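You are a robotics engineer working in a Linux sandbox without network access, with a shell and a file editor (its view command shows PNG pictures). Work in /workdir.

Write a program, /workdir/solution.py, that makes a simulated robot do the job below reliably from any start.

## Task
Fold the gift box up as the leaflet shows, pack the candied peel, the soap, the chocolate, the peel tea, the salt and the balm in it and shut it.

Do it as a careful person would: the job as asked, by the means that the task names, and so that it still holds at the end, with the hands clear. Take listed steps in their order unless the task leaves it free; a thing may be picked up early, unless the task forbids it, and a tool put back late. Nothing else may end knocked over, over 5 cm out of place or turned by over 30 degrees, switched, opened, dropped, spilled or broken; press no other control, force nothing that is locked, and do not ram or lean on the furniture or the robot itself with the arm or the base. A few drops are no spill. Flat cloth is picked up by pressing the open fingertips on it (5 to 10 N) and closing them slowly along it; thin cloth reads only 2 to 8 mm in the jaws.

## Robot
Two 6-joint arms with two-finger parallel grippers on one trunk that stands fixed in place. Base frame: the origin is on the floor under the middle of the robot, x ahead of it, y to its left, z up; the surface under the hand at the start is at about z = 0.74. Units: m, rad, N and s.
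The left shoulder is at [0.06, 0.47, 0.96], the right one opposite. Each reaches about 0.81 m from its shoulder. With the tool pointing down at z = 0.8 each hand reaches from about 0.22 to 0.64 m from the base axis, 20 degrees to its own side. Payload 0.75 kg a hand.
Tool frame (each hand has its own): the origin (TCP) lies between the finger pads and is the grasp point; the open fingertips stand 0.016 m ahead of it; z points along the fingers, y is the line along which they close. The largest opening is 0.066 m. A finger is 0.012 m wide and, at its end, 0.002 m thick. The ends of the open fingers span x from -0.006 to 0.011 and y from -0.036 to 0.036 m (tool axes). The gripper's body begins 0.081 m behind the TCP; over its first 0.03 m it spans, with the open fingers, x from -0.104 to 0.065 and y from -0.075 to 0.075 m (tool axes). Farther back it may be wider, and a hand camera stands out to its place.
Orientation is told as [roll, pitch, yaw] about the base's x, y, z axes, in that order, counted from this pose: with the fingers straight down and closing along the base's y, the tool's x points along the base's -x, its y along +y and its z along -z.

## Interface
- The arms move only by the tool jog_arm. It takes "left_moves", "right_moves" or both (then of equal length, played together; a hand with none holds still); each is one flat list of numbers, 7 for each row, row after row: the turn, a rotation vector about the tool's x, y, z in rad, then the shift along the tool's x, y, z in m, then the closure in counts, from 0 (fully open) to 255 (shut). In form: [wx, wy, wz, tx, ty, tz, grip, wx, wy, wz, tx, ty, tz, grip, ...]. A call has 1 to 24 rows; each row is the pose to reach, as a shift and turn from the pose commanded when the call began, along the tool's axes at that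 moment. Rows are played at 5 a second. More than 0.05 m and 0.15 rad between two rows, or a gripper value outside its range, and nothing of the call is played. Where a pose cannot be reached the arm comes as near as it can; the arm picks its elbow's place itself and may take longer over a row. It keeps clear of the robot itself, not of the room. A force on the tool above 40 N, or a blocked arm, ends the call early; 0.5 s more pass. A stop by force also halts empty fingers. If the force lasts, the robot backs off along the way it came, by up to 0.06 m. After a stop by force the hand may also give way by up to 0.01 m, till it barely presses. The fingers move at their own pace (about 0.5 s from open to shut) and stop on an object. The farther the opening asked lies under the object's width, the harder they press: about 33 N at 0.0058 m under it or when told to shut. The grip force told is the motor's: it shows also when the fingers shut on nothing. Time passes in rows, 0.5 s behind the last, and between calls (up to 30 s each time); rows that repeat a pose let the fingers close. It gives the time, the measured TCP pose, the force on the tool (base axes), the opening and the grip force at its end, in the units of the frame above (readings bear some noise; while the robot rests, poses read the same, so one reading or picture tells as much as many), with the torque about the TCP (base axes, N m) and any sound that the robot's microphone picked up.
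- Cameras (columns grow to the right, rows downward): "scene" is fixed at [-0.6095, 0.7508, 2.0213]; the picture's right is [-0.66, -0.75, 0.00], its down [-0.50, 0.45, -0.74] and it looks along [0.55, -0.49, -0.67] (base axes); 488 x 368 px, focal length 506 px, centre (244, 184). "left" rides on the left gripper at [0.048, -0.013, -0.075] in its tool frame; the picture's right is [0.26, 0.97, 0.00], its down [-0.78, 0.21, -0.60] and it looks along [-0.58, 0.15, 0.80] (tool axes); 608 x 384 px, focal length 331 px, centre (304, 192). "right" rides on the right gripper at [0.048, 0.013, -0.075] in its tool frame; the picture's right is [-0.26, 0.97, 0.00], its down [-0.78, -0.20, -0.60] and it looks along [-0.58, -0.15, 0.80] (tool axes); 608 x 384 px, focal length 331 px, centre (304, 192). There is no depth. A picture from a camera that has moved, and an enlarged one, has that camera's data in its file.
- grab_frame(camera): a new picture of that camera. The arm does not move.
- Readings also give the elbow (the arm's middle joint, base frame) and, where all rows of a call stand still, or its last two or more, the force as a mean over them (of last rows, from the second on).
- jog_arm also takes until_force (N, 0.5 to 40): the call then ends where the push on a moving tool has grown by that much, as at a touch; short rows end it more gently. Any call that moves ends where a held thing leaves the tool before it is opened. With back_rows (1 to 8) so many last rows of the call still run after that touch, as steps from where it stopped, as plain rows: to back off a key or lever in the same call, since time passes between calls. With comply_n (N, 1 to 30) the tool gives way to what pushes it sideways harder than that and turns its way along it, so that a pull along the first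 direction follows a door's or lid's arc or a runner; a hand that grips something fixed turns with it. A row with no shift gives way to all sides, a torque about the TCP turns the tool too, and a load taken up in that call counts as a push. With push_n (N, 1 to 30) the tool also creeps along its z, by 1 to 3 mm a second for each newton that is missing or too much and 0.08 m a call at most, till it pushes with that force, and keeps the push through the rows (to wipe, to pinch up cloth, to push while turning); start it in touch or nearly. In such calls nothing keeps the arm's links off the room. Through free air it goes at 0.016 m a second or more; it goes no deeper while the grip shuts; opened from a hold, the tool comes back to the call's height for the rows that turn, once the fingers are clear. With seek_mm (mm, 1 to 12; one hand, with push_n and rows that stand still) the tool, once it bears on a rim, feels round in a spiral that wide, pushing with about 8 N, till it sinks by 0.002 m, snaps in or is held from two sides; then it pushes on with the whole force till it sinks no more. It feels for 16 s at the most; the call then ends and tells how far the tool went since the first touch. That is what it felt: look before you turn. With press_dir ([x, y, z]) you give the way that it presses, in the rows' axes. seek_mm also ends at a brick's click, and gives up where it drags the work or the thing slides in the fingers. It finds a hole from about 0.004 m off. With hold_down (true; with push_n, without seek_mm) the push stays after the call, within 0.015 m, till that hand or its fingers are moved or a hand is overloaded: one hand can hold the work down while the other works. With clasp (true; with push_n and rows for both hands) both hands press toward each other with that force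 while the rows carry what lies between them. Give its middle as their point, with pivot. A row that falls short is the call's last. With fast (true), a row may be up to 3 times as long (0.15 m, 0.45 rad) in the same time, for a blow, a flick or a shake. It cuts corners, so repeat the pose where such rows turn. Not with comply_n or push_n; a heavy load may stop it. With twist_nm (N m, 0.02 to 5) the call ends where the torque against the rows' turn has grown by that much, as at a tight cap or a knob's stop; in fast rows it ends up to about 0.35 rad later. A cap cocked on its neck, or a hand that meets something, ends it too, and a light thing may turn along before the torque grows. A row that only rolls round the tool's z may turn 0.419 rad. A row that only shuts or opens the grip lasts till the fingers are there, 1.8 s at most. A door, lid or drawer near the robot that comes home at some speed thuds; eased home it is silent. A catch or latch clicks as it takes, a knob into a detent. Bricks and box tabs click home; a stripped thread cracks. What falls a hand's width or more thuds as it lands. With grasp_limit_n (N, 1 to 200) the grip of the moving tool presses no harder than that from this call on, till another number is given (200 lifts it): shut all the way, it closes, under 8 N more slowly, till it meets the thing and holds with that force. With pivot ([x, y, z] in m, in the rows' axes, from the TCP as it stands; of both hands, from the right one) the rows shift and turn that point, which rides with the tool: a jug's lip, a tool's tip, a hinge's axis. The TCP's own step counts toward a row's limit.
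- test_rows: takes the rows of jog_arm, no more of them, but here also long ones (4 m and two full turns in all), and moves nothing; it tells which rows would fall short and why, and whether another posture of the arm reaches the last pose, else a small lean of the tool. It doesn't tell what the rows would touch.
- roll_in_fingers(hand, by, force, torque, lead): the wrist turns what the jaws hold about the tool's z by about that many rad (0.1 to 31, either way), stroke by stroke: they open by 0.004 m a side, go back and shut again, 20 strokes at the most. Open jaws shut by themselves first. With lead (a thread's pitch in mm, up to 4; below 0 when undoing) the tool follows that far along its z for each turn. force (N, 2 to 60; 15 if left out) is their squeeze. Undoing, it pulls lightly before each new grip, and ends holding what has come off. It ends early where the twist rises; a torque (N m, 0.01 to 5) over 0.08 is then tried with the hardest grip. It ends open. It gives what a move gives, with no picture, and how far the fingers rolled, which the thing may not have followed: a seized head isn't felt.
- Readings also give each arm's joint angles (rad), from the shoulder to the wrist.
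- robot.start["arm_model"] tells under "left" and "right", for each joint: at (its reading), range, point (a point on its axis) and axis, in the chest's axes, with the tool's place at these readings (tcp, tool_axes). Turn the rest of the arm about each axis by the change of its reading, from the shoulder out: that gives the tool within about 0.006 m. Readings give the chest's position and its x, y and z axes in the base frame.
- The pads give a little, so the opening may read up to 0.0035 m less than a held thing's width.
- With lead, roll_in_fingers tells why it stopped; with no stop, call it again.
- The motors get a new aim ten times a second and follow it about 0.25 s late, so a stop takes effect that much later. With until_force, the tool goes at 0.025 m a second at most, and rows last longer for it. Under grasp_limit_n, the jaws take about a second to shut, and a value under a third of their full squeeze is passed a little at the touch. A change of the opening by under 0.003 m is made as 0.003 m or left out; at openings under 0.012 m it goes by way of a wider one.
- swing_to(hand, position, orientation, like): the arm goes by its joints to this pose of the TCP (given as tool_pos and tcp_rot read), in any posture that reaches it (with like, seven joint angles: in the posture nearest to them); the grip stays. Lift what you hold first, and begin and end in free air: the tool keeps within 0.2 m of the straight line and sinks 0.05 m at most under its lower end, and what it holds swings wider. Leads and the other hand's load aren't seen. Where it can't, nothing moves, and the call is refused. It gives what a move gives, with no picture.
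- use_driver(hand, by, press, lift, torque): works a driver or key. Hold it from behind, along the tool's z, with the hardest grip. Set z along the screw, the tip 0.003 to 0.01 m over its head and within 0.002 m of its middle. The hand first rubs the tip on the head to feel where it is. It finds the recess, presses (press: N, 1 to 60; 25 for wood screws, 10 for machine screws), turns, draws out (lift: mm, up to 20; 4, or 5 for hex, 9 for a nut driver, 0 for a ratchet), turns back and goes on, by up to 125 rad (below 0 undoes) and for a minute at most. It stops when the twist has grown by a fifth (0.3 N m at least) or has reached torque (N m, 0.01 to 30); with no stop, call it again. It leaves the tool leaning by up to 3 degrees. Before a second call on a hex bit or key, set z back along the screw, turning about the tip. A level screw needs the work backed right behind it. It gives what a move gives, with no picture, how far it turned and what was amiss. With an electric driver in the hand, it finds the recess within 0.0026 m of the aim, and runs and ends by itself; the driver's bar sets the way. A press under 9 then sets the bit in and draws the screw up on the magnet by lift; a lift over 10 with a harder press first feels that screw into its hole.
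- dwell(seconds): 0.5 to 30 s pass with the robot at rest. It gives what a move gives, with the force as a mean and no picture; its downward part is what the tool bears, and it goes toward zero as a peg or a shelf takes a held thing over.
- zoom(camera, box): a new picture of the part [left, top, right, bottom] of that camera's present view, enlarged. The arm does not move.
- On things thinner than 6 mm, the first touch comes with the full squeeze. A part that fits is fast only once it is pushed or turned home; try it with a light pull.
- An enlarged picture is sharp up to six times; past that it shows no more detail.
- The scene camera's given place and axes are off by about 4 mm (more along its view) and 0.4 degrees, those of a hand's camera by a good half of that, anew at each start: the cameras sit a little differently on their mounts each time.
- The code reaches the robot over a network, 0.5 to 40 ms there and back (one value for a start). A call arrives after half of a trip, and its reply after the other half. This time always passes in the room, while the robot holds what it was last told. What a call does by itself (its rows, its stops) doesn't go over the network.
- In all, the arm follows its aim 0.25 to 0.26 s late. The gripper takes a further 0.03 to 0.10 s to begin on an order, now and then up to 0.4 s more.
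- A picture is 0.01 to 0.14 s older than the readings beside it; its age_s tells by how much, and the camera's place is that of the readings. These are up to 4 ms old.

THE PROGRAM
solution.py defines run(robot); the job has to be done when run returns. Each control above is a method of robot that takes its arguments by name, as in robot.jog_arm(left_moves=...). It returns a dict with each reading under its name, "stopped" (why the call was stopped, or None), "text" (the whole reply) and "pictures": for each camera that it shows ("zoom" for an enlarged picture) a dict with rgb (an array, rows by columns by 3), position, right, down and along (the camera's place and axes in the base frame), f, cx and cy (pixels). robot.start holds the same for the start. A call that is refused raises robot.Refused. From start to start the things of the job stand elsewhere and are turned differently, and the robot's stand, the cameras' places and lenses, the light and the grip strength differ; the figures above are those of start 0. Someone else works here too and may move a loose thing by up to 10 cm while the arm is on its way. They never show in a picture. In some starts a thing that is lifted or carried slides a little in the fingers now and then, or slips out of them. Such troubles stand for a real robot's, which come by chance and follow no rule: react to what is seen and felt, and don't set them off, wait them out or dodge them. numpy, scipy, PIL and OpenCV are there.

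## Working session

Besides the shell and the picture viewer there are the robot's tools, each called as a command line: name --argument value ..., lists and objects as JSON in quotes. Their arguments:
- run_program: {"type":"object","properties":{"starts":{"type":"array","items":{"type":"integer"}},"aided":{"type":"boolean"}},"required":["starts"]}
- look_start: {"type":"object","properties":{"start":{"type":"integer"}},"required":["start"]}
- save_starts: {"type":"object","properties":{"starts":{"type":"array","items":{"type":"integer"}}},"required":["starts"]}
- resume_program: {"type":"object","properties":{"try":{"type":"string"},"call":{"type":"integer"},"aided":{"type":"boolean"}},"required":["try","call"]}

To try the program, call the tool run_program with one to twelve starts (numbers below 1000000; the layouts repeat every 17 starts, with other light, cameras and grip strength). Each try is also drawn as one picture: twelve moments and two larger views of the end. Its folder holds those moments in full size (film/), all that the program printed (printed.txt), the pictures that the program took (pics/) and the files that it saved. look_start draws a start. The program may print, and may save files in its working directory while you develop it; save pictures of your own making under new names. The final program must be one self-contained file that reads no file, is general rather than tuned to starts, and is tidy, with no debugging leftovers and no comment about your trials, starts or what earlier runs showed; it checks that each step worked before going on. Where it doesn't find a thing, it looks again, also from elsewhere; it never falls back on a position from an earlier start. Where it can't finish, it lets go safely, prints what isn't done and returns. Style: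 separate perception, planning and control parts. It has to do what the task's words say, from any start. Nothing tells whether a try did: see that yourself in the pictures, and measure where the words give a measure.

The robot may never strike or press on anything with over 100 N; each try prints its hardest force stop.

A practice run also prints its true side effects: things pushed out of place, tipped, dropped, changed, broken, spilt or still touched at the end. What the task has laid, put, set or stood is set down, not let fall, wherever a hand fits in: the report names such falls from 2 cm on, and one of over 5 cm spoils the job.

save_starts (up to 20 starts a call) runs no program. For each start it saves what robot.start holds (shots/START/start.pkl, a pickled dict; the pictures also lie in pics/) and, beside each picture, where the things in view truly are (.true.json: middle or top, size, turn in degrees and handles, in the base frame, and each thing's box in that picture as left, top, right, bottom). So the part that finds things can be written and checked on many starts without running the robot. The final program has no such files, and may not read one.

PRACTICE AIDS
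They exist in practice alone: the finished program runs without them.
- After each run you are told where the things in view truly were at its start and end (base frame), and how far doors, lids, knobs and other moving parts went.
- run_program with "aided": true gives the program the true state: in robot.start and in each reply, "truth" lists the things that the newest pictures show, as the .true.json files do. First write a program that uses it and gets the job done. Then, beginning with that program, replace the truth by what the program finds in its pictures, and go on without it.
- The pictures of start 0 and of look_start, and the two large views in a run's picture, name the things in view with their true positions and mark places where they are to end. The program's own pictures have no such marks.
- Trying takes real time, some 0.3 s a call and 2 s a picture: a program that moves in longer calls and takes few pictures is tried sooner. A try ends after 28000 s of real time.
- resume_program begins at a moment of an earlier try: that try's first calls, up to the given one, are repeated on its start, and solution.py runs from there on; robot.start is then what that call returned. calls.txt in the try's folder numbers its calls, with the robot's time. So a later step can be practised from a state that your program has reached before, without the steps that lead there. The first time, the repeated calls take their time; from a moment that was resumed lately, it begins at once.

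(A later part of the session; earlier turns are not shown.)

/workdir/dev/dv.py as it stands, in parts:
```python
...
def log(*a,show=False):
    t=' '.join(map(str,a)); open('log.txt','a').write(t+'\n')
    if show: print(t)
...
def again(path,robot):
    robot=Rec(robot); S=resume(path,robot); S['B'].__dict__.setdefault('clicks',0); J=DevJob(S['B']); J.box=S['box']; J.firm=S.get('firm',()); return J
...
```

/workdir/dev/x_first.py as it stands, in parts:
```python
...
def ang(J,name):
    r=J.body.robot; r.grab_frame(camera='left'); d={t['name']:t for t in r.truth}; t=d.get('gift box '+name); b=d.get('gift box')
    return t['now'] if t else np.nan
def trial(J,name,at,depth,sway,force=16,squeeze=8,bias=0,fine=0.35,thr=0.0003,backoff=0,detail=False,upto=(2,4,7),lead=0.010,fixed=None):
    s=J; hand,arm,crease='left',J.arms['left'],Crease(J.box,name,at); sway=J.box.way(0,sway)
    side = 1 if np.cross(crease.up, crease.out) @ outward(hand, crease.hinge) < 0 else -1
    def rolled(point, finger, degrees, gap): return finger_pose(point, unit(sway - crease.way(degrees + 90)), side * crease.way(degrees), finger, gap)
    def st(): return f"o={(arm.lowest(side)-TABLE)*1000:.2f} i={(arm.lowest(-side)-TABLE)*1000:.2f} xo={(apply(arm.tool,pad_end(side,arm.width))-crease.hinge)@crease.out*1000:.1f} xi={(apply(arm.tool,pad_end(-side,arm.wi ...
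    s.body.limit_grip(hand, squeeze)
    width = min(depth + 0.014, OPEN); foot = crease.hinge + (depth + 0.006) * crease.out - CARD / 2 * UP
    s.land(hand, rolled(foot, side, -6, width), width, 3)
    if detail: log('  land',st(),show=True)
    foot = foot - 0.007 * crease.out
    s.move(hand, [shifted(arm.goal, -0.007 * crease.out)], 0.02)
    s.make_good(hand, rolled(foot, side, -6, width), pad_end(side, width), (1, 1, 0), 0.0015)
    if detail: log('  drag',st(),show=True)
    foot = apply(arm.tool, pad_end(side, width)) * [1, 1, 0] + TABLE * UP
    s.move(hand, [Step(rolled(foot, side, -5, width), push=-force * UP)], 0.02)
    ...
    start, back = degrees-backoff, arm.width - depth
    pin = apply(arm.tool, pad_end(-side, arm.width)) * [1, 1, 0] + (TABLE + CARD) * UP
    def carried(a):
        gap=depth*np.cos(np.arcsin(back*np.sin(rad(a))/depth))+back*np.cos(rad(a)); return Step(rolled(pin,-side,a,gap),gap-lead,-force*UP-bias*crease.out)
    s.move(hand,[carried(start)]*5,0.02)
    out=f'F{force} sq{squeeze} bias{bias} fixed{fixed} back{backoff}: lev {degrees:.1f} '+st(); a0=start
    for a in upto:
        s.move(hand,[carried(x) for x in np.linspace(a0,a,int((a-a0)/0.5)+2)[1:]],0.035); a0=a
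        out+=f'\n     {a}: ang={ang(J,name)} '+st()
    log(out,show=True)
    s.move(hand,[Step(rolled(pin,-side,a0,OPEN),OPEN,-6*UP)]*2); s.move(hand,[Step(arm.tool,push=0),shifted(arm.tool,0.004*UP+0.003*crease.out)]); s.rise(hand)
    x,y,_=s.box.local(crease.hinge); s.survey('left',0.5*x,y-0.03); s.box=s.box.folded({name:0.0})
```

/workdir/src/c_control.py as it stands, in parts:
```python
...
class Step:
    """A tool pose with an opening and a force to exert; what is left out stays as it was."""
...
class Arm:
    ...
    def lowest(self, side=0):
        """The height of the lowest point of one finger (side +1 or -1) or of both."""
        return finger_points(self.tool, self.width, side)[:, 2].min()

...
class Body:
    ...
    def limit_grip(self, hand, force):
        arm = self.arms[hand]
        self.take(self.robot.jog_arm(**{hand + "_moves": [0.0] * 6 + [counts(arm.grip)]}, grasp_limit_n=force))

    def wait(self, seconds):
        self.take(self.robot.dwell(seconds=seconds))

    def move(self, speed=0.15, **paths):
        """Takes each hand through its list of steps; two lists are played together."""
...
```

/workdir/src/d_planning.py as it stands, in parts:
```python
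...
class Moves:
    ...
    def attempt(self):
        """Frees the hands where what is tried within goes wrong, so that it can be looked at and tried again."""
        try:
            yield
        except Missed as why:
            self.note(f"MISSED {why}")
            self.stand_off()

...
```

```bash
cd /workdir && awk '$1>=150 && $1<=230' runs/075_start3/track.txt | sed -E 's/q=\[[^]]*\] //; s/, /,/g' | cut -c1-130; grep -A12 -E '^\[(16[0-9]|19[0-9]|22[0-9])\]' runs/075_start3/log.txt | grep -E 'level|touch|held|STOP' | sed -E 's/ +/ /g' | cut -c1-140 | head -14
```

```text
[162] level -1.9 rise 0.51: L w=66.0 sq=0 F=16 e=[0.2 0.3 0.8] | 
[163] touch: L w=65.3 sq=8 F=11 e=[-0.5 -0.6 0.3] | 
[166] held 50 back 11.3 grip 52.6: L w=53.7 sq=0 F=18 e=[-2.9 0.5 -3.2] | 
[192] level -3.0 rise 2.61: L w=66.0 sq=0 F=23 e=[ 1.1 -2.2 9.7] | 
[193] touch: L w=55.3 sq=1 F=35 e=[ 0.9 -2.9 9. ] | 
[196] held 50 back 11.3 grip 52.6: L w=52.0 sq=0 F=29 e=[-1.7 -0.9 -2.3] | 
 STOP 198 stopped in row 5 (left hand): the force on the tool passed its limit at 48 N (the readings
[220] level -1.9 rise 0.41: L w=65.8 sq=0 F=15 e=[0.1 0.5 0.9] | 
[221] touch: L w=64.8 sq=6 F=13 e=[-0.6 -0.4 0.6] | 
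[224] held 50 back 11.1 grip 52.4: L w=52.5 sq=0 F=14 e=[-2.9 1.4 -3.3] | 
[236] touch: L w=63.6 sq=9 F=15 e=[ 1.3 -0.2 0.5] | 
[238] held 59 back 8.3 grip 50.5: L w=51.3 sq=4 F=15 e=[-0.5 3.6 -1.3] | 
[250] touch: L w=62.7 sq=7 F=13 e=[1. 0.4 0.4] | 
[252] held 75 back 12.2 grip 45.8: L w=46.9 sq=9 F=19 e=[-0.1 3.9 -1.8] | awk: fatal: cannot open file `runs/075_start3/track.txt' for reading: No such file or directory
```

```bash
cd /workdir; cat runs/078_start8/log.txt | sed -E 's/ +/ /g' | cut -c1-160
```

```text
 land o=1.75 i=8.54 xo=61.9 xi=-3.4 F=-10,8
 drag o=1.59 i=8.26 xo=54.2 xi=-11.4 F=9,-1
 lev -3.6 o=1.55 i=5.32 xo=54.5 xi=-11.3 F=6,10
 lev -3.2 o=1.55 i=5.32 xo=54.5 xi=-11.3 F=6,11
 lev -2.9 o=1.58 i=4.73 xo=54.5 xi=-11.2 F=5,11
 lev -2.5 o=1.53 i=4.35 xo=54.6 xi=-11.2 F=6,12
 lev -2.2 o=1.81 i=4.30 xo=54.6 xi=-11.3 F=7,13
F16 sq8 bias0 fixedNone back0: lev -2.2 o=1.81 i=4.29 xo=54.1 xi=-11.2 F=5,13
 -1.5: ang=0.9 o=2.76 i=4.36 xo=53.7 xi=-11.5 F=7,11
 -1: ang=1.7 o=3.45 i=4.26 xo=53.6 xi=-11.5 F=9,12
 -0.5: ang=1.9 o=3.77 i=4.37 xo=53.6 xi=-11.6 F=9,11
 0: ang=3.1 o=4.97 i=4.37 xo=53.6 xi=-11.6 F=9,11
 1: ang=3.7 o=5.54 i=4.41 xo=53.5 xi=-11.7 F=8,12
 2: ang=5.2 o=6.65 i=4.12 xo=53.5 xi=-11.7 F=8,12
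 4: ang=7.4 o=8.90 i=4.12 xo=52.8 xi=-12.0 F=8,13
 7: ang=10.4 o=11.86 i=4.24 xo=52.5 xi=-12.1 F=8,11
F22 sq12 bias0 fixedNone back0: lev -2.2 o=2.01 i=4.08 xo=53.3 xi=-11.9 F=5,17
 2: ang=5.2 o=6.62 i=3.97 xo=53.1 xi=-11.8 F=8,18
 4: ang=7.0 o=8.77 i=4.40 xo=52.9 xi=-12.0 F=8,16
 7: ang=10.8 o=12.53 i=4.36 xo=52.0 xi=-12.3 F=8,17
F16 sq8 bias5 fixedNone back0: lev -1.8 o=2.19 i=4.27 xo=52.6 xi=-12.4 F=10,12
 2: ang=3.9 o=5.86 i=4.29 xo=49.8 xi=-14.7 F=11,13
 4: ang=5.9 o=7.81 i=4.13 xo=49.7 xi=-14.7 F=10,14
 7: ang=9.3 o=11.42 i=4.40 xo=48.9 xi=-15.2 F=10,13
F16 sq5 bias0 fixedNone back0: lev -1.8 o=2.62 i=4.25 xo=53.5 xi=-9.5 F=3,9
 2: ang=4.8 o=6.72 i=4.17 xo=53.3 xi=-9.5 F=8,12
 4: ang=6.7 o=8.77 i=4.16 xo=53.2 xi=-9.5 F=9,12
 7: ang=10.1 o=12.22 i=4.20 xo=52.5 xi=-9.6 F=8,11
F16 sq8 bias0 fixed-3 back0: lev -2.9 o=1.46 i=4.14 xo=52.7 xi=-8.8 F=-3,18
 2: ang=5.4 o=6.75 i=4.29 xo=52.2 xi=-9.0 F=9,10
 4: ang=7.3 o=8.49 i=4.16 xo=51.7 xi=-9.2 F=9,10
 7: ang=11.0 o=12.13 i=4.22 xo=51.0 xi=-9.5 F=10,11
F22 sq8 bias8 fixed-3 back0: lev -2.9 o=1.33 i=4.24 xo=48.0 xi=-9.6 F=8,21
 2: ang=4.1 o=5.42 i=4.21 xo=45.1 xi=-12.2 F=13,21
 4: ang=6.0 o=7.13 i=4.10 xo=44.5 xi=-12.5 F=13,22
 7: ang=9.0 o=10.13 i=4.14 xo=43.8 xi=-12.9 F=14,21
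```

```bash
cd /workdir && for s in 0 8 3 15; do echo == $s; grep -E "level|touch|held|force [0-9]" runs/075_start$s/log.txt | sed -E 's/ +/ /g' | awk '/level/{f=1; l=$3" "$5} f&&/touch/{l=l" "$4" "$5} f&&/held/{l=l" held:"$10} f&&/force [0-9]/{sub(/.*\| box [^t]*t[0-9]+/,"",$0); n=split($0,a," "); t=""; for(i=1;i<=n;i++) if(a[i]!~/E=/) t=t" "a[i]; print l" ->"t; f=0}' | cut -c1-130; done
python3 - <<'E'
s=open('/workdir/dev/x_first.py').read()
s=s.replace("lead=0.010,fixed=None):","lead=0.010,fixed=None,hold=0):")
s=s.replace("    log(out,show=True)\n","    for k in range(hold):\n        s.body.wait(4.0); out+=f' |{ang(J,name)} w{arm.width*1000:.1f}'\n    log(out,show=True)\n")
open('/workdir/dev/x_first.py','w').write(s)
E
cat > solution.py <<'F'
import sys; sys.path.insert(0,'/workdir/dev')
from x_first import *
def run(robot):
    J=again('076_start8/pre185',robot)
    for kw in (dict(),dict(squeeze=5),dict(force=22,squeeze=12),dict(backoff=0.5),dict(backoff=1.0),dict(force=22,squeeze=16)):
        with J.attempt(): trial(J,'right side',0.06,0.0547,-0.15,upto=(4,),hold=4,**kw)
F
```

```text
== 0
-1.9 0.38: w=63.1 sq=9 held:sq=5 -> LS=24.8
-1.6 0.85: w=65.3 sq=8 held:sq=0 -> LS=77.3 LW=0.7
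-3.0 2.85: w=56.2 sq=2 held:sq=0 -> RS=4 LS=76.9 LW=0.7
-2.6 0.38: w=57.1 sq=9 held:sq=6 -> RS=87.8 LS=87.6 IW=16.5
1.2 -0.79: w=51.6 sq=0 held:sq=0 -> LS=88.8
== 8
-1.9 0.59: w=65.2 sq=7 held:sq=0 ->
-2.3 0.36: w=64.1 sq=10 held:sq=0 -> LS=5
-1.9 0.77: w=65.4 sq=9 held:sq=0 -> LS=77.4
-3.0 2.48: w=55.3 sq=0 held:sq=0 -> LS=77.1
-1.6 0.31: w=65.2 sq=7 held:sq=0 -> LS=77.1
-2.3 0.53: w=60.6 sq=10 held:sq=0 -> RS=5.1 LS=77
-2.6 0.38: w=55.2 sq=8 held:sq=5 -> RS=87 LS=87.1 IW=17.3
-1.6 0.77: w=57.7 sq=9 held:sq=0 -> RS=88.9 LS=88.9
== 3
-1.9 0.60: w=65.5 sq=9 held:sq=0 -> LS=15.8
-1.9 0.51: w=65.3 sq=8 held:sq=0 -> LS=76.6
-3.0 2.61: w=55.3 sq=1 held:sq=0 -> RS=0.9 LS=76.3
-1.9 0.41: w=64.8 sq=6 held:sq=0 -> RS=10.8 LS=76.2
-1.9 0.51: w=54.6 sq=9 held:sq=0 -> RS=88.2 LS=86.1 IW=2.7
-2.3 0.83: w=53.9 sq=8 held:sq=0 -> LS=88.8
-1.9 0.65: w=57.1 sq=9 held:sq=0 -> LS=88.8
-1.9 0.50: w=59.0 sq=9 held:sq=0 -> LS=88.8
-2.3 0.59: w=58.8 sq=6 held:sq=0 -> LS=88.8 LW=3.6
-1.9 0.60: w=61.4 sq=7 held:sq=6 -> LS=88.8 LW=31.8
-1.6 0.43: w=59.2 sq=7 held:sq=0 -> LS=88.8 LW=87.7
-1.9 0.37: w=59.2 sq=7 held:sq=0 -> LS=88.8 LW=87.7
-2.3 0.34: w=59.2 sq=8 held:sq=0 -> LS=88.8 RW=0.7 LW=87.6
-3.0 0.30: w=55.4 sq=6 held:held held:sq=0 -> RS=88.8 RW=18.8 LW=87.6
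-1.6 0.97: w=58.1 sq=9 held:sq=0 -> LS=88.7 RW=92.3 LW=87.6
== 15
-2.3 0.37: w=62.2 sq=8 held:sq=0 -> LS=15.3
-1.9 0.48: w=65.3 sq=8 held:sq=0 -> RS=8.1 LS=75.9
-2.3 0.32: w=56.6 sq=8 held:sq=7 -> RS=87.5 LS=87.2 IW=16.4
-2.6 0.35: w=58.7 sq=9 held:held held:sq=0 -> LS=88.8 LW=20.1
-1.2 0.73: w=59.0 sq=7 held:sq=0 -> LS=88.8 RW=4.7 LW=91.3
-1.9 0.44: w=59.3 sq=8 held:sq=5 -> LS=88.8 RW=27.7 LW=91.3
-2.3 0.55: w=53.4 sq=7 held:sq=0 -> LS=88.8 RW=93.6 LW=91.2 FLAP=5.9
```

resume_program --try "076_start8" --call 185 --aided true

```text
start 8: the program ran to its end; ended at 565 s after 193 calls; force stops 0; side effects: none; picture: runs/079_start8/film.png
truly, at the start (base frame, m): gift box middle [0.42, 0.064, 0.741], turned 25.0 degrees; candied peel middle [0.322, -0.166, 0.749], turned -49.0 degrees; gift box inside top [0.419, 0.066, 0.743], turned 25.0 degrees; soap middle [0.422, -0.227, 0.749], turned -117.0 degrees; chocolate middle [0.535, -0.246, 0.748], turned -99.0 degrees; peel tea middle [0.304, -0.289, 0.749], turned -80.0 degrees; salt middle [0.431, -0.378, 0.749], turned -131.0 degrees; balm middle [0.665, -0.231, 0.748], turned -74.0 degrees; gift box left side middle [0.307, 0.013, 0.741], turned to 0.0 degrees (shut 90.0, open 0.0); gift box left back ear middle [0.262, 0.11, 0.741], turned to 0.0 degrees (shut 90.0, open 0.0); gift box left front ear middle [0.352, -0.085, 0.741], turned to -0.0 degrees (shut 90.0, open 0.0); gift box back wall middle [0.374, 0.164, 0.741], turned to -0.0 degrees (shut 90.0, open 0.0); gift box front wall middle [0.465, -0.035, 0.741], turned to -0.0 degrees (shut 90.0, open 0.0); gift box wall top middle [0.478, -0.063, 0.741], turned to -0.0 degrees (shut 90.0, open 0.0); gift box inner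 wall middle [0.491, -0.09, 0.741], turned to -0.0 degrees (shut 90.0, open 0.0); gift box right side middle [0.532, 0.116, 0.741], turned to 0.0 degrees (shut 90.0, open 0.0)
truly, at the end (base frame, m): gift box middle [0.346, 0.208, 0.742], turned 1.0 degrees; candied peel middle [0.322, -0.166, 0.749], turned -49.0 degrees; gift box inside top [0.346, 0.21, 0.743], turned 1.0 degrees; soap middle [0.422, -0.227, 0.749], turned -117.0 degrees; chocolate middle [0.535, -0.246, 0.748], turned -99.0 degrees; peel tea middle [0.304, -0.289, 0.749], turned -80.0 degrees; salt middle [0.431, -0.378, 0.749], turned -131.0 degrees; balm middle [0.665, -0.231, 0.748], turned -74.0 degrees; gift box back wall middle [0.344, 0.317, 0.742], turned to 0.0 degrees (shut 90.0, open 0.0); gift box left side middle [0.244, 0.206, 0.769], turned to 78.4 degrees (shut 90.0, open 0.0); gift box right back ear middle [0.468, 0.317, 0.742], turned to 0.2 degrees (shut 90.0, open 0.0); gift box right side middle [0.47, 0.21, 0.742], turned to 0.3 degrees (shut 90.0, open 0.0); gift box lid middle [0.343, 0.421, 0.742], turned to -0.0 degrees (shut 90.0, open 0.0); gift box front wall middle [0.348, 0.099, 0.742], turned to 0.0 degrees (shut 90.0, open 0.0); gift box left front ear middle [0.245, 0.099, 0.768], turned to -1.2 degrees (shut 90.0, open 0.0); gift box right lid wing middle [0.456, 0.426, 0.742], turned to 0.0 degrees (shut 90.0, open 0.0)
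truly, parts that move: gift box left side turns from 90 (shut) to 0 (open) degrees: 0 at the start, 0 to 78.9 on the way, 78.4 at the end; gift box left back ear turns from 90 (shut) to 0 (open) degrees: 0 at the start, 0 to 0 on the way, 0 at the end; gift box left front ear turns from 90 (shut) to 0 (open) degrees: -0 at the start, -1.3 to -0 on the way, -1.2 at the end; gift box back wall turns from 90 (shut) to 0 (open) degrees: -0 at the start, -0 to -0 on the way, 0 at the end; gift box front wall turns from 90 (shut) to 0 (open) degrees: -0 at the start, -0 to 0.1 on the way, 0 at the end; gift box wall top turns from 90 (shut) to 0 (open) degrees: -0 at the start, -0 to -0 on the way, 0 at the end; gift box inner wall turns from 90 (shut) to 0 (open) degrees: -0 at the start, -0 to -0 on the way, -0 at the end; gift box right side turns from 90 (shut) to 0 (open) degrees: 0 at the start, 0 to 7.9 on the way, 0.3 at the end
F16 sq8 bias0 fixedNone back0: lev -2.2 o=1.94 i=4.16 xo=50.3 xi=-14.8 F=8,12
     4: ang=7.1 o=8.86 i=4.29 xo=49.9 xi=-14.9 F=8,11 |7.1 w65.0 |7.1 w65.0 |7.1 w65.0 |7.1 w65.0
F16 sq5 bias0 fixedNone back0: lev -2.5 o=1.70 i=4.16 xo=52.7 xi=-10.7 F=3,10
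     4: ang=7.4 o=8.73 i=4.21 xo=52.1 xi=-10.8 F=8,11 |7.4 w63.1 |7.4 w63.1 |7.4 w63.1 |7.4 w63.1
F22 sq12 bias0 fixedNone back0: lev -1.8 o=2.42 i=4.18 xo=50.8 xi=-14.4 F=7,17
     4: ang=7.1 o=8.57 i=4.08 xo=50.1 xi=-14.8 F=9,16 |7.3 w65.0 |7.2 w65.0 |7.2 w65.0 |7.2 w65.0
F16 sq8 bias0 fixedNone back0.5: lev -1.8 o=1.64 i=4.14 xo=51.8 xi=-12.7 F=-6,15
     4: ang=7.7 o=9.06 i=4.00 xo=51.0 xi=-13.1 F=8,12 |7.6 w64.1 |7.6 w64.1 |7.6 w64.1 |7.6 w64.1
F16 sq8 bias0 fixedNone back1.0: lev -2.5 o=1.57 i=4.34 xo=53.4 xi=-4.0 F=-1,20
     4: ang=6.2 o=8.37 i=4.09 xo=50.4 xi=-6.7 F=10,9 |6.1 w57.3 |6.1 w57.3 |6.0 w57.3 |6.0 w57.3
F22 sq16 bias0 fixedNone back0: lev -2.5 o=1.51 i=4.18 xo=53.0 xi=-12.1 F=5,17
     4: ang=7.9 o=8.89 i=4.13 xo=52.5 xi=-12.2 F=8,16 |7.8 w64.7 |6.7 w58.5 |6.7 w58.5 |6.6 w58.4
```

```bash
cd /workdir && python3 - <<'E'
s=open('/workdir/dev/x_first.py').read()
s=s.replace("""out+=f'\\n     {a}: ang={ang(J,name)} '+st()""","""g=ang(J,name); out+=f'\\n     {a}: ang={g} slip={(arm.lowest(side)-level-depth*np.sin(rad(g)))*1000:.2f} w={arm.width*1000:.1f} sq={arm.squeeze:.1f} '+st()""")
open('/workdir/dev/x_first.py','w').write(s)
E
cat > solution.py <<'F'
import sys; sys.path.insert(0,'/workdir/dev')
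from x_first import *
def run(robot):
    J=again('076_start8/pre185',robot)
    with J.attempt(): trial(J,'right side',0.06,0.0547,-0.15,upto=(0,2,4,7,10,13,16,19,22,25,28,31,34,38,42))
F
```

```text
(no output)
```

resume_program --try "076_start8" --call 185 --aided true

```text
start 8: the program ran to its end; ended at 353 s after 53 calls; force stops 0; side effects: none; picture: runs/080_start8/film.png
truly, at the start (base frame, m): gift box middle [0.42, 0.064, 0.741], turned 25.0 degrees; candied peel middle [0.322, -0.166, 0.749], turned -49.0 degrees; gift box inside top [0.419, 0.066, 0.743], turned 25.0 degrees; soap middle [0.422, -0.227, 0.749], turned -117.0 degrees; chocolate middle [0.535, -0.246, 0.748], turned -99.0 degrees; peel tea middle [0.304, -0.289, 0.749], turned -80.0 degrees; salt middle [0.431, -0.378, 0.749], turned -131.0 degrees; balm middle [0.665, -0.231, 0.748], turned -74.0 degrees; gift box left side middle [0.307, 0.013, 0.741], turned to 0.0 degrees (shut 90.0, open 0.0); gift box left back ear middle [0.262, 0.11, 0.741], turned to 0.0 degrees (shut 90.0, open 0.0); gift box left front ear middle [0.352, -0.085, 0.741], turned to -0.0 degrees (shut 90.0, open 0.0); gift box back wall middle [0.374, 0.164, 0.741], turned to -0.0 degrees (shut 90.0, open 0.0); gift box front wall middle [0.465, -0.035, 0.741], turned to -0.0 degrees (shut 90.0, open 0.0); gift box wall top middle [0.478, -0.063, 0.741], turned to -0.0 degrees (shut 90.0, open 0.0); gift box inner wall middle [0.491, -0.09, 0.741], turned to -0.0 degrees (shut 90.0, open 0.0); gift box right side middle [0.532, 0.116, 0.741], turned to 0.0 degrees (shut 90.0, open 0.0)
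truly, at the end (base frame, m): gift box middle [0.385, 0.207, 0.742], turned 0.0 degrees; candied peel middle [0.322, -0.166, 0.749], turned -49.0 degrees; gift box inside top [0.385, 0.209, 0.743], turned 0.0 degrees; soap middle [0.422, -0.227, 0.749], turned -117.0 degrees; chocolate middle [0.535, -0.246, 0.748], turned -99.0 degrees; peel tea middle [0.304, -0.289, 0.749], turned -80.0 degrees; salt middle [0.431, -0.378, 0.749], turned -131.0 degrees; balm middle [0.665, -0.231, 0.748], turned -74.0 degrees; gift box back wall middle [0.385, 0.316, 0.742], turned to 0.0 degrees (shut 90.0, open 0.0); gift box left side middle [0.283, 0.207, 0.769], turned to 78.6 degrees (shut 90.0, open 0.0); gift box right back ear middle [0.509, 0.315, 0.742], turned to 0.2 degrees (shut 90.0, open 0.0); gift box right side middle [0.509, 0.207, 0.742], turned to 0.1 degrees (shut 90.0, open 0.0); gift box lid middle [0.385, 0.42, 0.742], turned to 0.0 degrees (shut 90.0, open 0.0); gift box left front ear middle [0.282, 0.1, 0.768], turned to -1.3 degrees (shut 90.0, open 0.0); gift box front wall middle [0.385, 0.098, 0.742], turned to 0.0 degrees (shut 90.0, open 0.0); gift box left lid wing middle [0.272, 0.424, 0.742], turned to 0.0 degrees (shut 90.0, open 0.0)
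truly, parts that move: gift box left side turns from 90 (shut) to 0 (open) degrees: 0 at the start, 0 to 78.9 on the way, 78.6 at the end; gift box left back ear turns from 90 (shut) to 0 (open) degrees: 0 at the start, 0 to 0 on the way, 0 at the end; gift box left front ear turns from 90 (shut) to 0 (open) degrees: -0 at the start, -1.3 to -0 on the way, -1.3 at the end; gift box back wall turns from 90 (shut) to 0 (open) degrees: -0 at the start, -0 to -0 on the way, 0 at the end; gift box front wall turns from 90 (shut) to 0 (open) degrees: -0 at the start, -0 to 0.1 on the way, 0 at the end; gift box wall top turns from 90 (shut) to 0 (open) degrees: -0 at the start, -0 to -0 on the way, -0 at the end; gift box inner wall turns from 90 (shut) to 0 (open) degrees: -0 at the start, -0 to -0 on the way, -0 at the end; gift box right side turns from 90 (shut) to 0 (open) degrees: 0 at the start, 0 to 13.9 on the way, 0.1 at the end
F16 sq8 bias0 fixedNone back0: lev -2.2 o=2.00 i=4.27 xo=51.0 xi=-13.8 F=3,10
     0: ang=2.0 slip=0.89 w=64.8 sq=7.6 o=4.05 i=4.27 xo=50.8 xi=-14.0 F=7,13
     2: ang=4.7 slip=0.87 w=64.7 sq=6.6 o=6.61 i=4.31 xo=50.6 xi=-14.0 F=8,12
     4: ang=7.1 slip=0.88 w=64.5 sq=6.2 o=8.90 i=4.24 xo=50.2 xi=-14.2 F=9,12
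     7: ang=10.1 slip=0.94 w=64.4 sq=5.2 o=11.79 i=4.25 xo=50.1 xi=-13.9 F=7,13
     10: ang=13.9 slip=0.94 w=64.3 sq=5.5 o=15.33 i=3.90 xo=49.2 xi=-14.2 F=7,14
     13: ang=0.1 slip=15.19 w=56.3 sq=0.1 o=16.53 i=4.12 xo=41.1 xi=-13.9 F=4,13
     16: ang=0.1 slip=17.76 w=56.1 sq=0.0 o=19.10 i=3.90 xo=40.1 xi=-14.1 F=5,12
     19: ang=0.1 slip=21.28 w=56.1 sq=0.0 o=22.63 i=4.26 xo=39.2 xi=-14.0 F=4,14
     22: ang=0.1 slip=24.12 w=55.9 sq=0.0 o=25.47 i=4.21 xo=37.9 xi=-14.1 F=5,12
     25: ang=0.1 slip=26.56 w=55.9 sq=0.1 o=27.91 i=4.05 xo=36.8 xi=-14.2 F=5,12
     28: ang=0.1 slip=29.31 w=55.7 sq=0.0 o=30.66 i=4.00 xo=35.1 xi=-14.3 F=2,12
     31: ang=0.1 slip=31.61 w=55.7 sq=0.1 o=32.96 i=3.80 xo=33.9 xi=-14.2 F=0,9
     34: ang=0.1 slip=33.50 w=53.8 sq=0.0 o=34.85 i=4.08 xo=31.2 xi=-13.7 F=2,8
     38: ang=0.1 slip=36.25 w=53.6 sq=0.0 o=37.59 i=3.98 xo=28.9 xi=-13.8 F=4,7
     42: ang=0.1 slip=38.78 w=53.1 sq=0.0 o=40.13 i=3.63 xo=26.0 xi=-13.8 F=1,22
```

```bash
cd /workdir && python3 - <<'E'
s=open('/workdir/dev/x_first.py').read()
s=s.replace("fixed=None,hold=0):","fixed=None,hold=0,extra=0.014,retight=0):")
s=s.replace("min(depth + 0.014, OPEN)","min(depth + extra, OPEN)")
s=s.replace("    for k in range(hold):","        if retight:\n            retight=-retight; s.body.limit_grip(hand,squeeze+retight); out+=f' re w={arm.width*1000:.1f} sq={arm.squeeze:.1f}'\n    for k in range(hold):")
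open('/workdir/dev/x_first.py','w').write(s)
E
cat > solution.py <<'F'
import sys; sys.path.insert(0,'/workdir/dev')
from x_first import *
def run(robot):
    J=again('076_start8/pre185',robot)
    with J.attempt(): trial(J,'right side',0.06,0.0547,-0.15,upto=(2,7,12,16,20,24,28,32,36,42),retight=1e-9,squeeze=9)
F
```

```text
(no output)
```

resume_program --try "076_start8" --call 185 --aided true

```text
start 8: the program ran to its end; ended at 358 s after 56 calls; force stops 0; side effects: none; picture: runs/081_start8/film.png
truly, at the start (base frame, m): gift box middle [0.42, 0.064, 0.741], turned 25.0 degrees; candied peel middle [0.322, -0.166, 0.749], turned -49.0 degrees; gift box inside top [0.419, 0.066, 0.743], turned 25.0 degrees; soap middle [0.422, -0.227, 0.749], turned -117.0 degrees; chocolate middle [0.535, -0.246, 0.748], turned -99.0 degrees; peel tea middle [0.304, -0.289, 0.749], turned -80.0 degrees; salt middle [0.431, -0.378, 0.749], turned -131.0 degrees; balm middle [0.665, -0.231, 0.748], turned -74.0 degrees; gift box left side middle [0.307, 0.013, 0.741], turned to 0.0 degrees (shut 90.0, open 0.0); gift box left back ear middle [0.262, 0.11, 0.741], turned to 0.0 degrees (shut 90.0, open 0.0); gift box left front ear middle [0.352, -0.085, 0.741], turned to -0.0 degrees (shut 90.0, open 0.0); gift box back wall middle [0.374, 0.164, 0.741], turned to -0.0 degrees (shut 90.0, open 0.0); gift box front wall middle [0.465, -0.035, 0.741], turned to -0.0 degrees (shut 90.0, open 0.0); gift box wall top middle [0.478, -0.063, 0.741], turned to -0.0 degrees (shut 90.0, open 0.0); gift box inner wall middle [0.491, -0.09, 0.741], turned to -0.0 degrees (shut 90.0, open 0.0); gift box right side middle [0.532, 0.116, 0.741],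 turned to 0.0 degrees (shut 90.0, open 0.0)
truly, at the end (base frame, m): gift box middle [0.38, 0.208, 0.742], turned 0.0 degrees; candied peel middle [0.322, -0.166, 0.749], turned -49.0 degrees; gift box inside top [0.38, 0.209, 0.743], turned 0.0 degrees; soap middle [0.422, -0.227, 0.749], turned -117.0 degrees; chocolate middle [0.535, -0.246, 0.748], turned -99.0 degrees; peel tea middle [0.304, -0.289, 0.749], turned -80.0 degrees; salt middle [0.431, -0.378, 0.749], turned -131.0 degrees; balm middle [0.665, -0.231, 0.748], turned -74.0 degrees; gift box back wall middle [0.38, 0.317, 0.742], turned to 0.0 degrees (shut 90.0, open 0.0); gift box left side middle [0.278, 0.208, 0.769], turned to 78.6 degrees (shut 90.0, open 0.0); gift box right back ear middle [0.504, 0.315, 0.746], turned to 0.2 degrees (shut 90.0, open 0.0); gift box right side middle [0.503, 0.207, 0.746], turned to 8.5 degrees (shut 90.0, open 0.0); gift box lid middle [0.381, 0.421, 0.741], turned to -0.0 degrees (shut 90.0, open 0.0); gift box right lid wing middle [0.494, 0.424, 0.742], turned to 0.0 degrees (shut 90.0, open 0.0); gift box left front ear middle [0.276, 0.101, 0.768], turned to -1.3 degrees (shut 90.0, open 0.0); gift box front wall middle [0.379, 0.098, 0.742], turned to 0.0 degrees (shut 90.0, open 0.0)
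truly, parts that move: gift box left side turns from 90 (shut) to 0 (open) degrees: 0 at the start, 0 to 78.9 on the way, 78.6 at the end; gift box left back ear turns from 90 (shut) to 0 (open) degrees: 0 at the start, 0 to 0 on the way, 0 at the end; gift box left front ear turns from 90 (shut) to 0 (open) degrees: -0 at the start, -1.3 to -0 on the way, -1.3 at the end; gift box back wall turns from 90 (shut) to 0 (open) degrees: -0 at the start, -0 to -0 on the way, 0 at the end; gift box front wall turns from 90 (shut) to 0 (open) degrees: -0 at the start, -0 to 0.1 on the way, 0 at the end; gift box wall top turns from 90 (shut) to 0 (open) degrees: -0 at the start, -0 to -0 on the way, -0 at the end; gift box inner wall turns from 90 (shut) to 0 (open) degrees: -0 at the start, -0 to -0 on the way, -0 at the end; gift box right side turns from 90 (shut) to 0 (open) degrees: 0 at the start, 0 to 25.6 on the way, 8.5 at the end
F16 sq9 bias0 fixedNone back0: lev -2.2 o=1.76 i=4.30 xo=50.7 xi=-14.2 F=5,12
     2: ang=4.7 slip=0.23 w=64.8 sq=6.1 o=6.10 i=4.19 xo=50.2 xi=-14.6 F=9,12 re w=64.8 sq=7.0
     7: ang=10.7 slip=0.34 w=64.5 sq=5.7 o=11.88 i=4.14 xo=49.3 xi=-14.8 F=8,11 re w=64.5 sq=5.7
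     12: ang=16.6 slip=0.48 w=64.0 sq=8.6 o=17.49 i=4.10 xo=47.6 xi=-15.1 F=7,12 re w=64.0 sq=8.5
     16: ang=21.0 slip=0.89 w=63.6 sq=7.4 o=21.88 i=4.15 xo=46.2 xi=-15.0 F=6,13 re w=63.6 sq=6.8
     20: ang=25.6 slip=0.76 w=63.1 sq=5.0 o=25.78 i=3.88 xo=44.3 xi=-15.1 F=7,12 re w=63.1 sq=5.3
     24: ang=8.5 slip=16.79 w=53.8 sq=0.2 o=26.26 i=4.11 xo=36.7 xi=-12.7 F=6,10 re w=53.8 sq=0.1
     28: ang=8.5 slip=20.43 w=53.8 sq=0.1 o=29.90 i=4.03 xo=34.9 xi=-12.8 F=5,9 re w=53.8 sq=0.1
     32: ang=8.5 slip=23.51 w=53.6 sq=0.1 o=32.97 i=3.95 xo=32.6 xi=-13.1 F=2,8 re w=53.6 sq=0.1
     36: ang=8.5 slip=26.73 w=53.3 sq=0.1 o=36.20 i=4.25 xo=30.2 xi=-13.3 F=5,9 re w=53.5 sq=0.0
     42: ang=8.5 slip=30.37 w=52.9 sq=0.1 o=39.84 i=3.78 xo=26.0 xi=-13.9 F=-2,23 re w=52.9 sq=0.1
[238] POOR FIT 0.74 (383.1,201.4,0.4) LS=75
```

```bash
cd /workdir && python3 - <<'E'
s=open('/workdir/dev/x_first.py').read()
i=s.index("        if retight:"); j=s.index("    for k in range(hold):")
s=s[:i]+"""        if retight:
            m=retight.pop(0)
            if m=='w': lead+=0.004; s.move(hand,[carried(a)]*2)
            elif m=='b': lead-=0.004; s.move(hand,[carried(a)]*2)
            elif m=='0': lead=0.05; s.move(hand,[Step(width=0)]*2)
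            else: s.body.limit_grip(hand,m)
            out+=f' re {m} w={arm.width*1000:.1f} sq={arm.squeeze:.1f}'
"""+s[j:]
s=s.replace(""" sq={arm.squeeze:.1f} '+st()""",""" sq={arm.squeeze:.1f} '""")
open('/workdir/dev/x_first.py','w').write(s)
E
cat > solution.py <<'F'
import sys; sys.path.insert(0,'/workdir/dev')
from x_first import *
def run(robot):
    J=again('076_start8/pre185',robot)
    with J.attempt(): trial(J,'right side',0.06,0.0547,-0.15,upto=(4,9,13,16,19,22,25,28,31,34,37,40),retight=['w','b',11.5,11,'w',12,11,'b',11.1,11,'w',11],squeeze=11,force=20)
F
```

```text
(no output)
```

resume_program --try "076_start8" --call 185 --aided true

```text
start 8: the program ran to its end; ended at 377 s after 62 calls; force stops 0; side effects: none; picture: runs/082_start8/film.png
truly, at the start (base frame, m): gift box middle [0.42, 0.064, 0.741], turned 25.0 degrees; candied peel middle [0.322, -0.166, 0.749], turned -49.0 degrees; gift box inside top [0.419, 0.066, 0.743], turned 25.0 degrees; soap middle [0.422, -0.227, 0.749], turned -117.0 degrees; chocolate middle [0.535, -0.246, 0.748], turned -99.0 degrees; peel tea middle [0.304, -0.289, 0.749], turned -80.0 degrees; salt middle [0.431, -0.378, 0.749], turned -131.0 degrees; balm middle [0.665, -0.231, 0.748], turned -74.0 degrees; gift box left side middle [0.307, 0.013, 0.741], turned to 0.0 degrees (shut 90.0, open 0.0); gift box left back ear middle [0.262, 0.11, 0.741], turned to 0.0 degrees (shut 90.0, open 0.0); gift box left front ear middle [0.352, -0.085, 0.741], turned to -0.0 degrees (shut 90.0, open 0.0); gift box back wall middle [0.374, 0.164, 0.741], turned to -0.0 degrees (shut 90.0, open 0.0); gift box front wall middle [0.465, -0.035, 0.741], turned to -0.0 degrees (shut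 90.0, open 0.0); gift box wall top middle [0.478, -0.063, 0.741], turned to -0.0 degrees (shut 90.0, open 0.0); gift box inner wall middle [0.491, -0.09, 0.741], turned to -0.0 degrees (shut 90.0, open 0.0); gift box right side middle [0.532, 0.116, 0.741], turned to 0.0 degrees (shut 90.0, open 0.0)
truly, at the end (base frame, m): gift box middle [0.38, 0.208, 0.742], turned 0.0 degrees; candied peel middle [0.322, -0.166, 0.749], turned -49.0 degrees; gift box inside top [0.38, 0.209, 0.743], turned 0.0 degrees; soap middle [0.422, -0.227, 0.749], turned -117.0 degrees; chocolate middle [0.535, -0.246, 0.748], turned -99.0 degrees; peel tea middle [0.304, -0.289, 0.749], turned -80.0 degrees; salt middle [0.431, -0.378, 0.749], turned -131.0 degrees; balm middle [0.665, -0.231, 0.748], turned -74.0 degrees; gift box back wall middle [0.38, 0.317, 0.742], turned to -0.0 degrees (shut 90.0, open 0.0); gift box left side middle [0.278, 0.208, 0.769], turned to 78.7 degrees (shut 90.0, open 0.0); gift box right back ear middle [0.504, 0.315, 0.746], turned to 0.2 degrees (shut 90.0, open 0.0); gift box right side middle [0.504, 0.207, 0.746], turned to 9.2 degrees (shut 90.0, open 0.0); gift box lid middle [0.381, 0.421, 0.741], turned to -0.0 degrees (shut 90.0, open 0.0); gift box right lid wing middle [0.494, 0.424, 0.742], turned to 0.0 degrees (shut 90.0, open 0.0); gift box left front ear middle [0.277, 0.1, 0.768], turned to -1.3 degrees (shut 90.0, open 0.0); gift box left lid wing middle [0.268, 0.425, 0.742], turned to 0.0 degrees (shut 90.0, open 0.0)
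truly, parts that move: gift box left side turns from 90 (shut) to 0 (open) degrees: 0 at the start, 0 to 78.9 on the way, 78.7 at the end; gift box left back ear turns from 90 (shut) to 0 (open) degrees: 0 at the start, 0 to 0 on the way, 0 at the end; gift box left front ear turns from 90 (shut) to 0 (open) degrees: -0 at the start, -1.3 to -0 on the way, -1.3 at the end; gift box back wall turns from 90 (shut) to 0 (open) degrees: -0 at the start, -0 to -0 on the way, -0 at the end; gift box front wall turns from 90 (shut) to 0 (open) degrees: -0 at the start, -0 to 0.1 on the way, 0 at the end; gift box wall top turns from 90 (shut) to 0 (open) degrees: -0 at the start, -0 to -0 on the way, -0 at the end; gift box inner wall turns from 90 (shut) to 0 (open) degrees: -0 at the start, -0 to -0 on the way, -0 at the end; gift box right side turns from 90 (shut) to 0 (open) degrees: 0 at the start, 0 to 24 on the way, 9.2 at the end
F20 sq11 bias0 fixedNone back0: lev -2.2 o=1.66 i=4.01 xo=50.7 xi=-14.3 F=5,16
     4: ang=6.9 slip=0.72 w=64.5 sq=9.5  re w w=64.5 sq=9.1
     9: ang=12.9 slip=0.78 w=64.3 sq=9.1  re b w=64.3 sq=9.6
     13: ang=17.6 slip=0.92 w=63.8 sq=9.5  re 11.5 w=63.8 sq=10.1
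     16: ang=20.8 slip=0.82 w=63.4 sq=9.2  re 11 w=63.4 sq=9.9
     19: ang=24.0 slip=0.84 w=63.1 sq=9.3  re w w=63.1 sq=9.5
     22: ang=9.2 slip=13.24 w=51.1 sq=0.1  re 12 w=51.1 sq=0.2
     25: ang=9.2 slip=15.96 w=51.0 sq=0.1  re 11 w=51.0 sq=0.1
     28: ang=9.2 slip=18.05 w=51.0 sq=0.0  re b w=52.8 sq=0.0
     31: ang=9.2 slip=21.74 w=52.8 sq=0.1  re 11.1 w=52.8 sq=0.1
     34: ang=9.2 slip=24.04 w=52.6 sq=0.1  re 11 w=52.6 sq=0.1
     37: ang=9.2 slip=26.39 w=52.4 sq=0.1  re w w=47.7 sq=0.1
     40: ang=9.2 slip=25.04 w=47.7 sq=0.0  re 11 w=47.7 sq=0.0
[244] POOR FIT 0.72 (383.7,201.4,0.6) LS=74
```

```bash
cd /workdir && ls runs/082_start8/pics | head -40 | tr '\n' ' '; cat dev/mont.py
```

```text
222_left.json 222_left.png 242_left.json 242_left.png 245_left.json 245_left.png 249_left.json 249_left.png 252_left.json 252_left.png 255_left.json 255_left.png 258_left.json 258_left.png 262_left.json 262_left.png 265_left.json 265_left.png 268_left.json 268_left.png 271_left.json 271_left.png 274_left.json 274_left.png 277_left.json 277_left.png 285_left.json 285_left.png 288_left.json 288_left.png import sys
from PIL import Image, ImageDraw
def mont(files,cols,out='/workdir/m.png',scale=1.0,rot=False):
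    ims=[Image.open(f).convert('RGB') for f in files]
    if rot: ims=[i.rotate(180) for i in ims]
    ims=[i.resize((int(i.width*scale),int(i.height*scale)),Image.LANCZOS) for i in ims]
    w=max(i.width for i in ims);h=max(i.height for i in ims)
    W=Image.new('RGB',(w*cols,h*((len(ims)+cols-1)//cols)))
    for k,(i,f) in enumerate(zip(ims,files)):
        d=ImageDraw.Draw(i); t=f.split('/')[-1][:-4]; d.rectangle([0,0,6*len(t)+4,11],fill=(0,0,0)); d.text((2,0),t,fill=(255,255,0))
        W.paste(i,((k%cols)*w,(k//cols)*h))
    W.save(out)
if __name__=='__main__':
    a=sys.argv[1:]; rot='-r' in a; a=[x for x in a if x!='-r']
    mont(a[2:],int(a[0]),scale=float(a[1]),rot=rot)
```

```bash
cd /workdir && python3 dev/mont.py -r 2 1 runs/082_start8/pics/{242,255}_left.png
```

```text
(no output)
```

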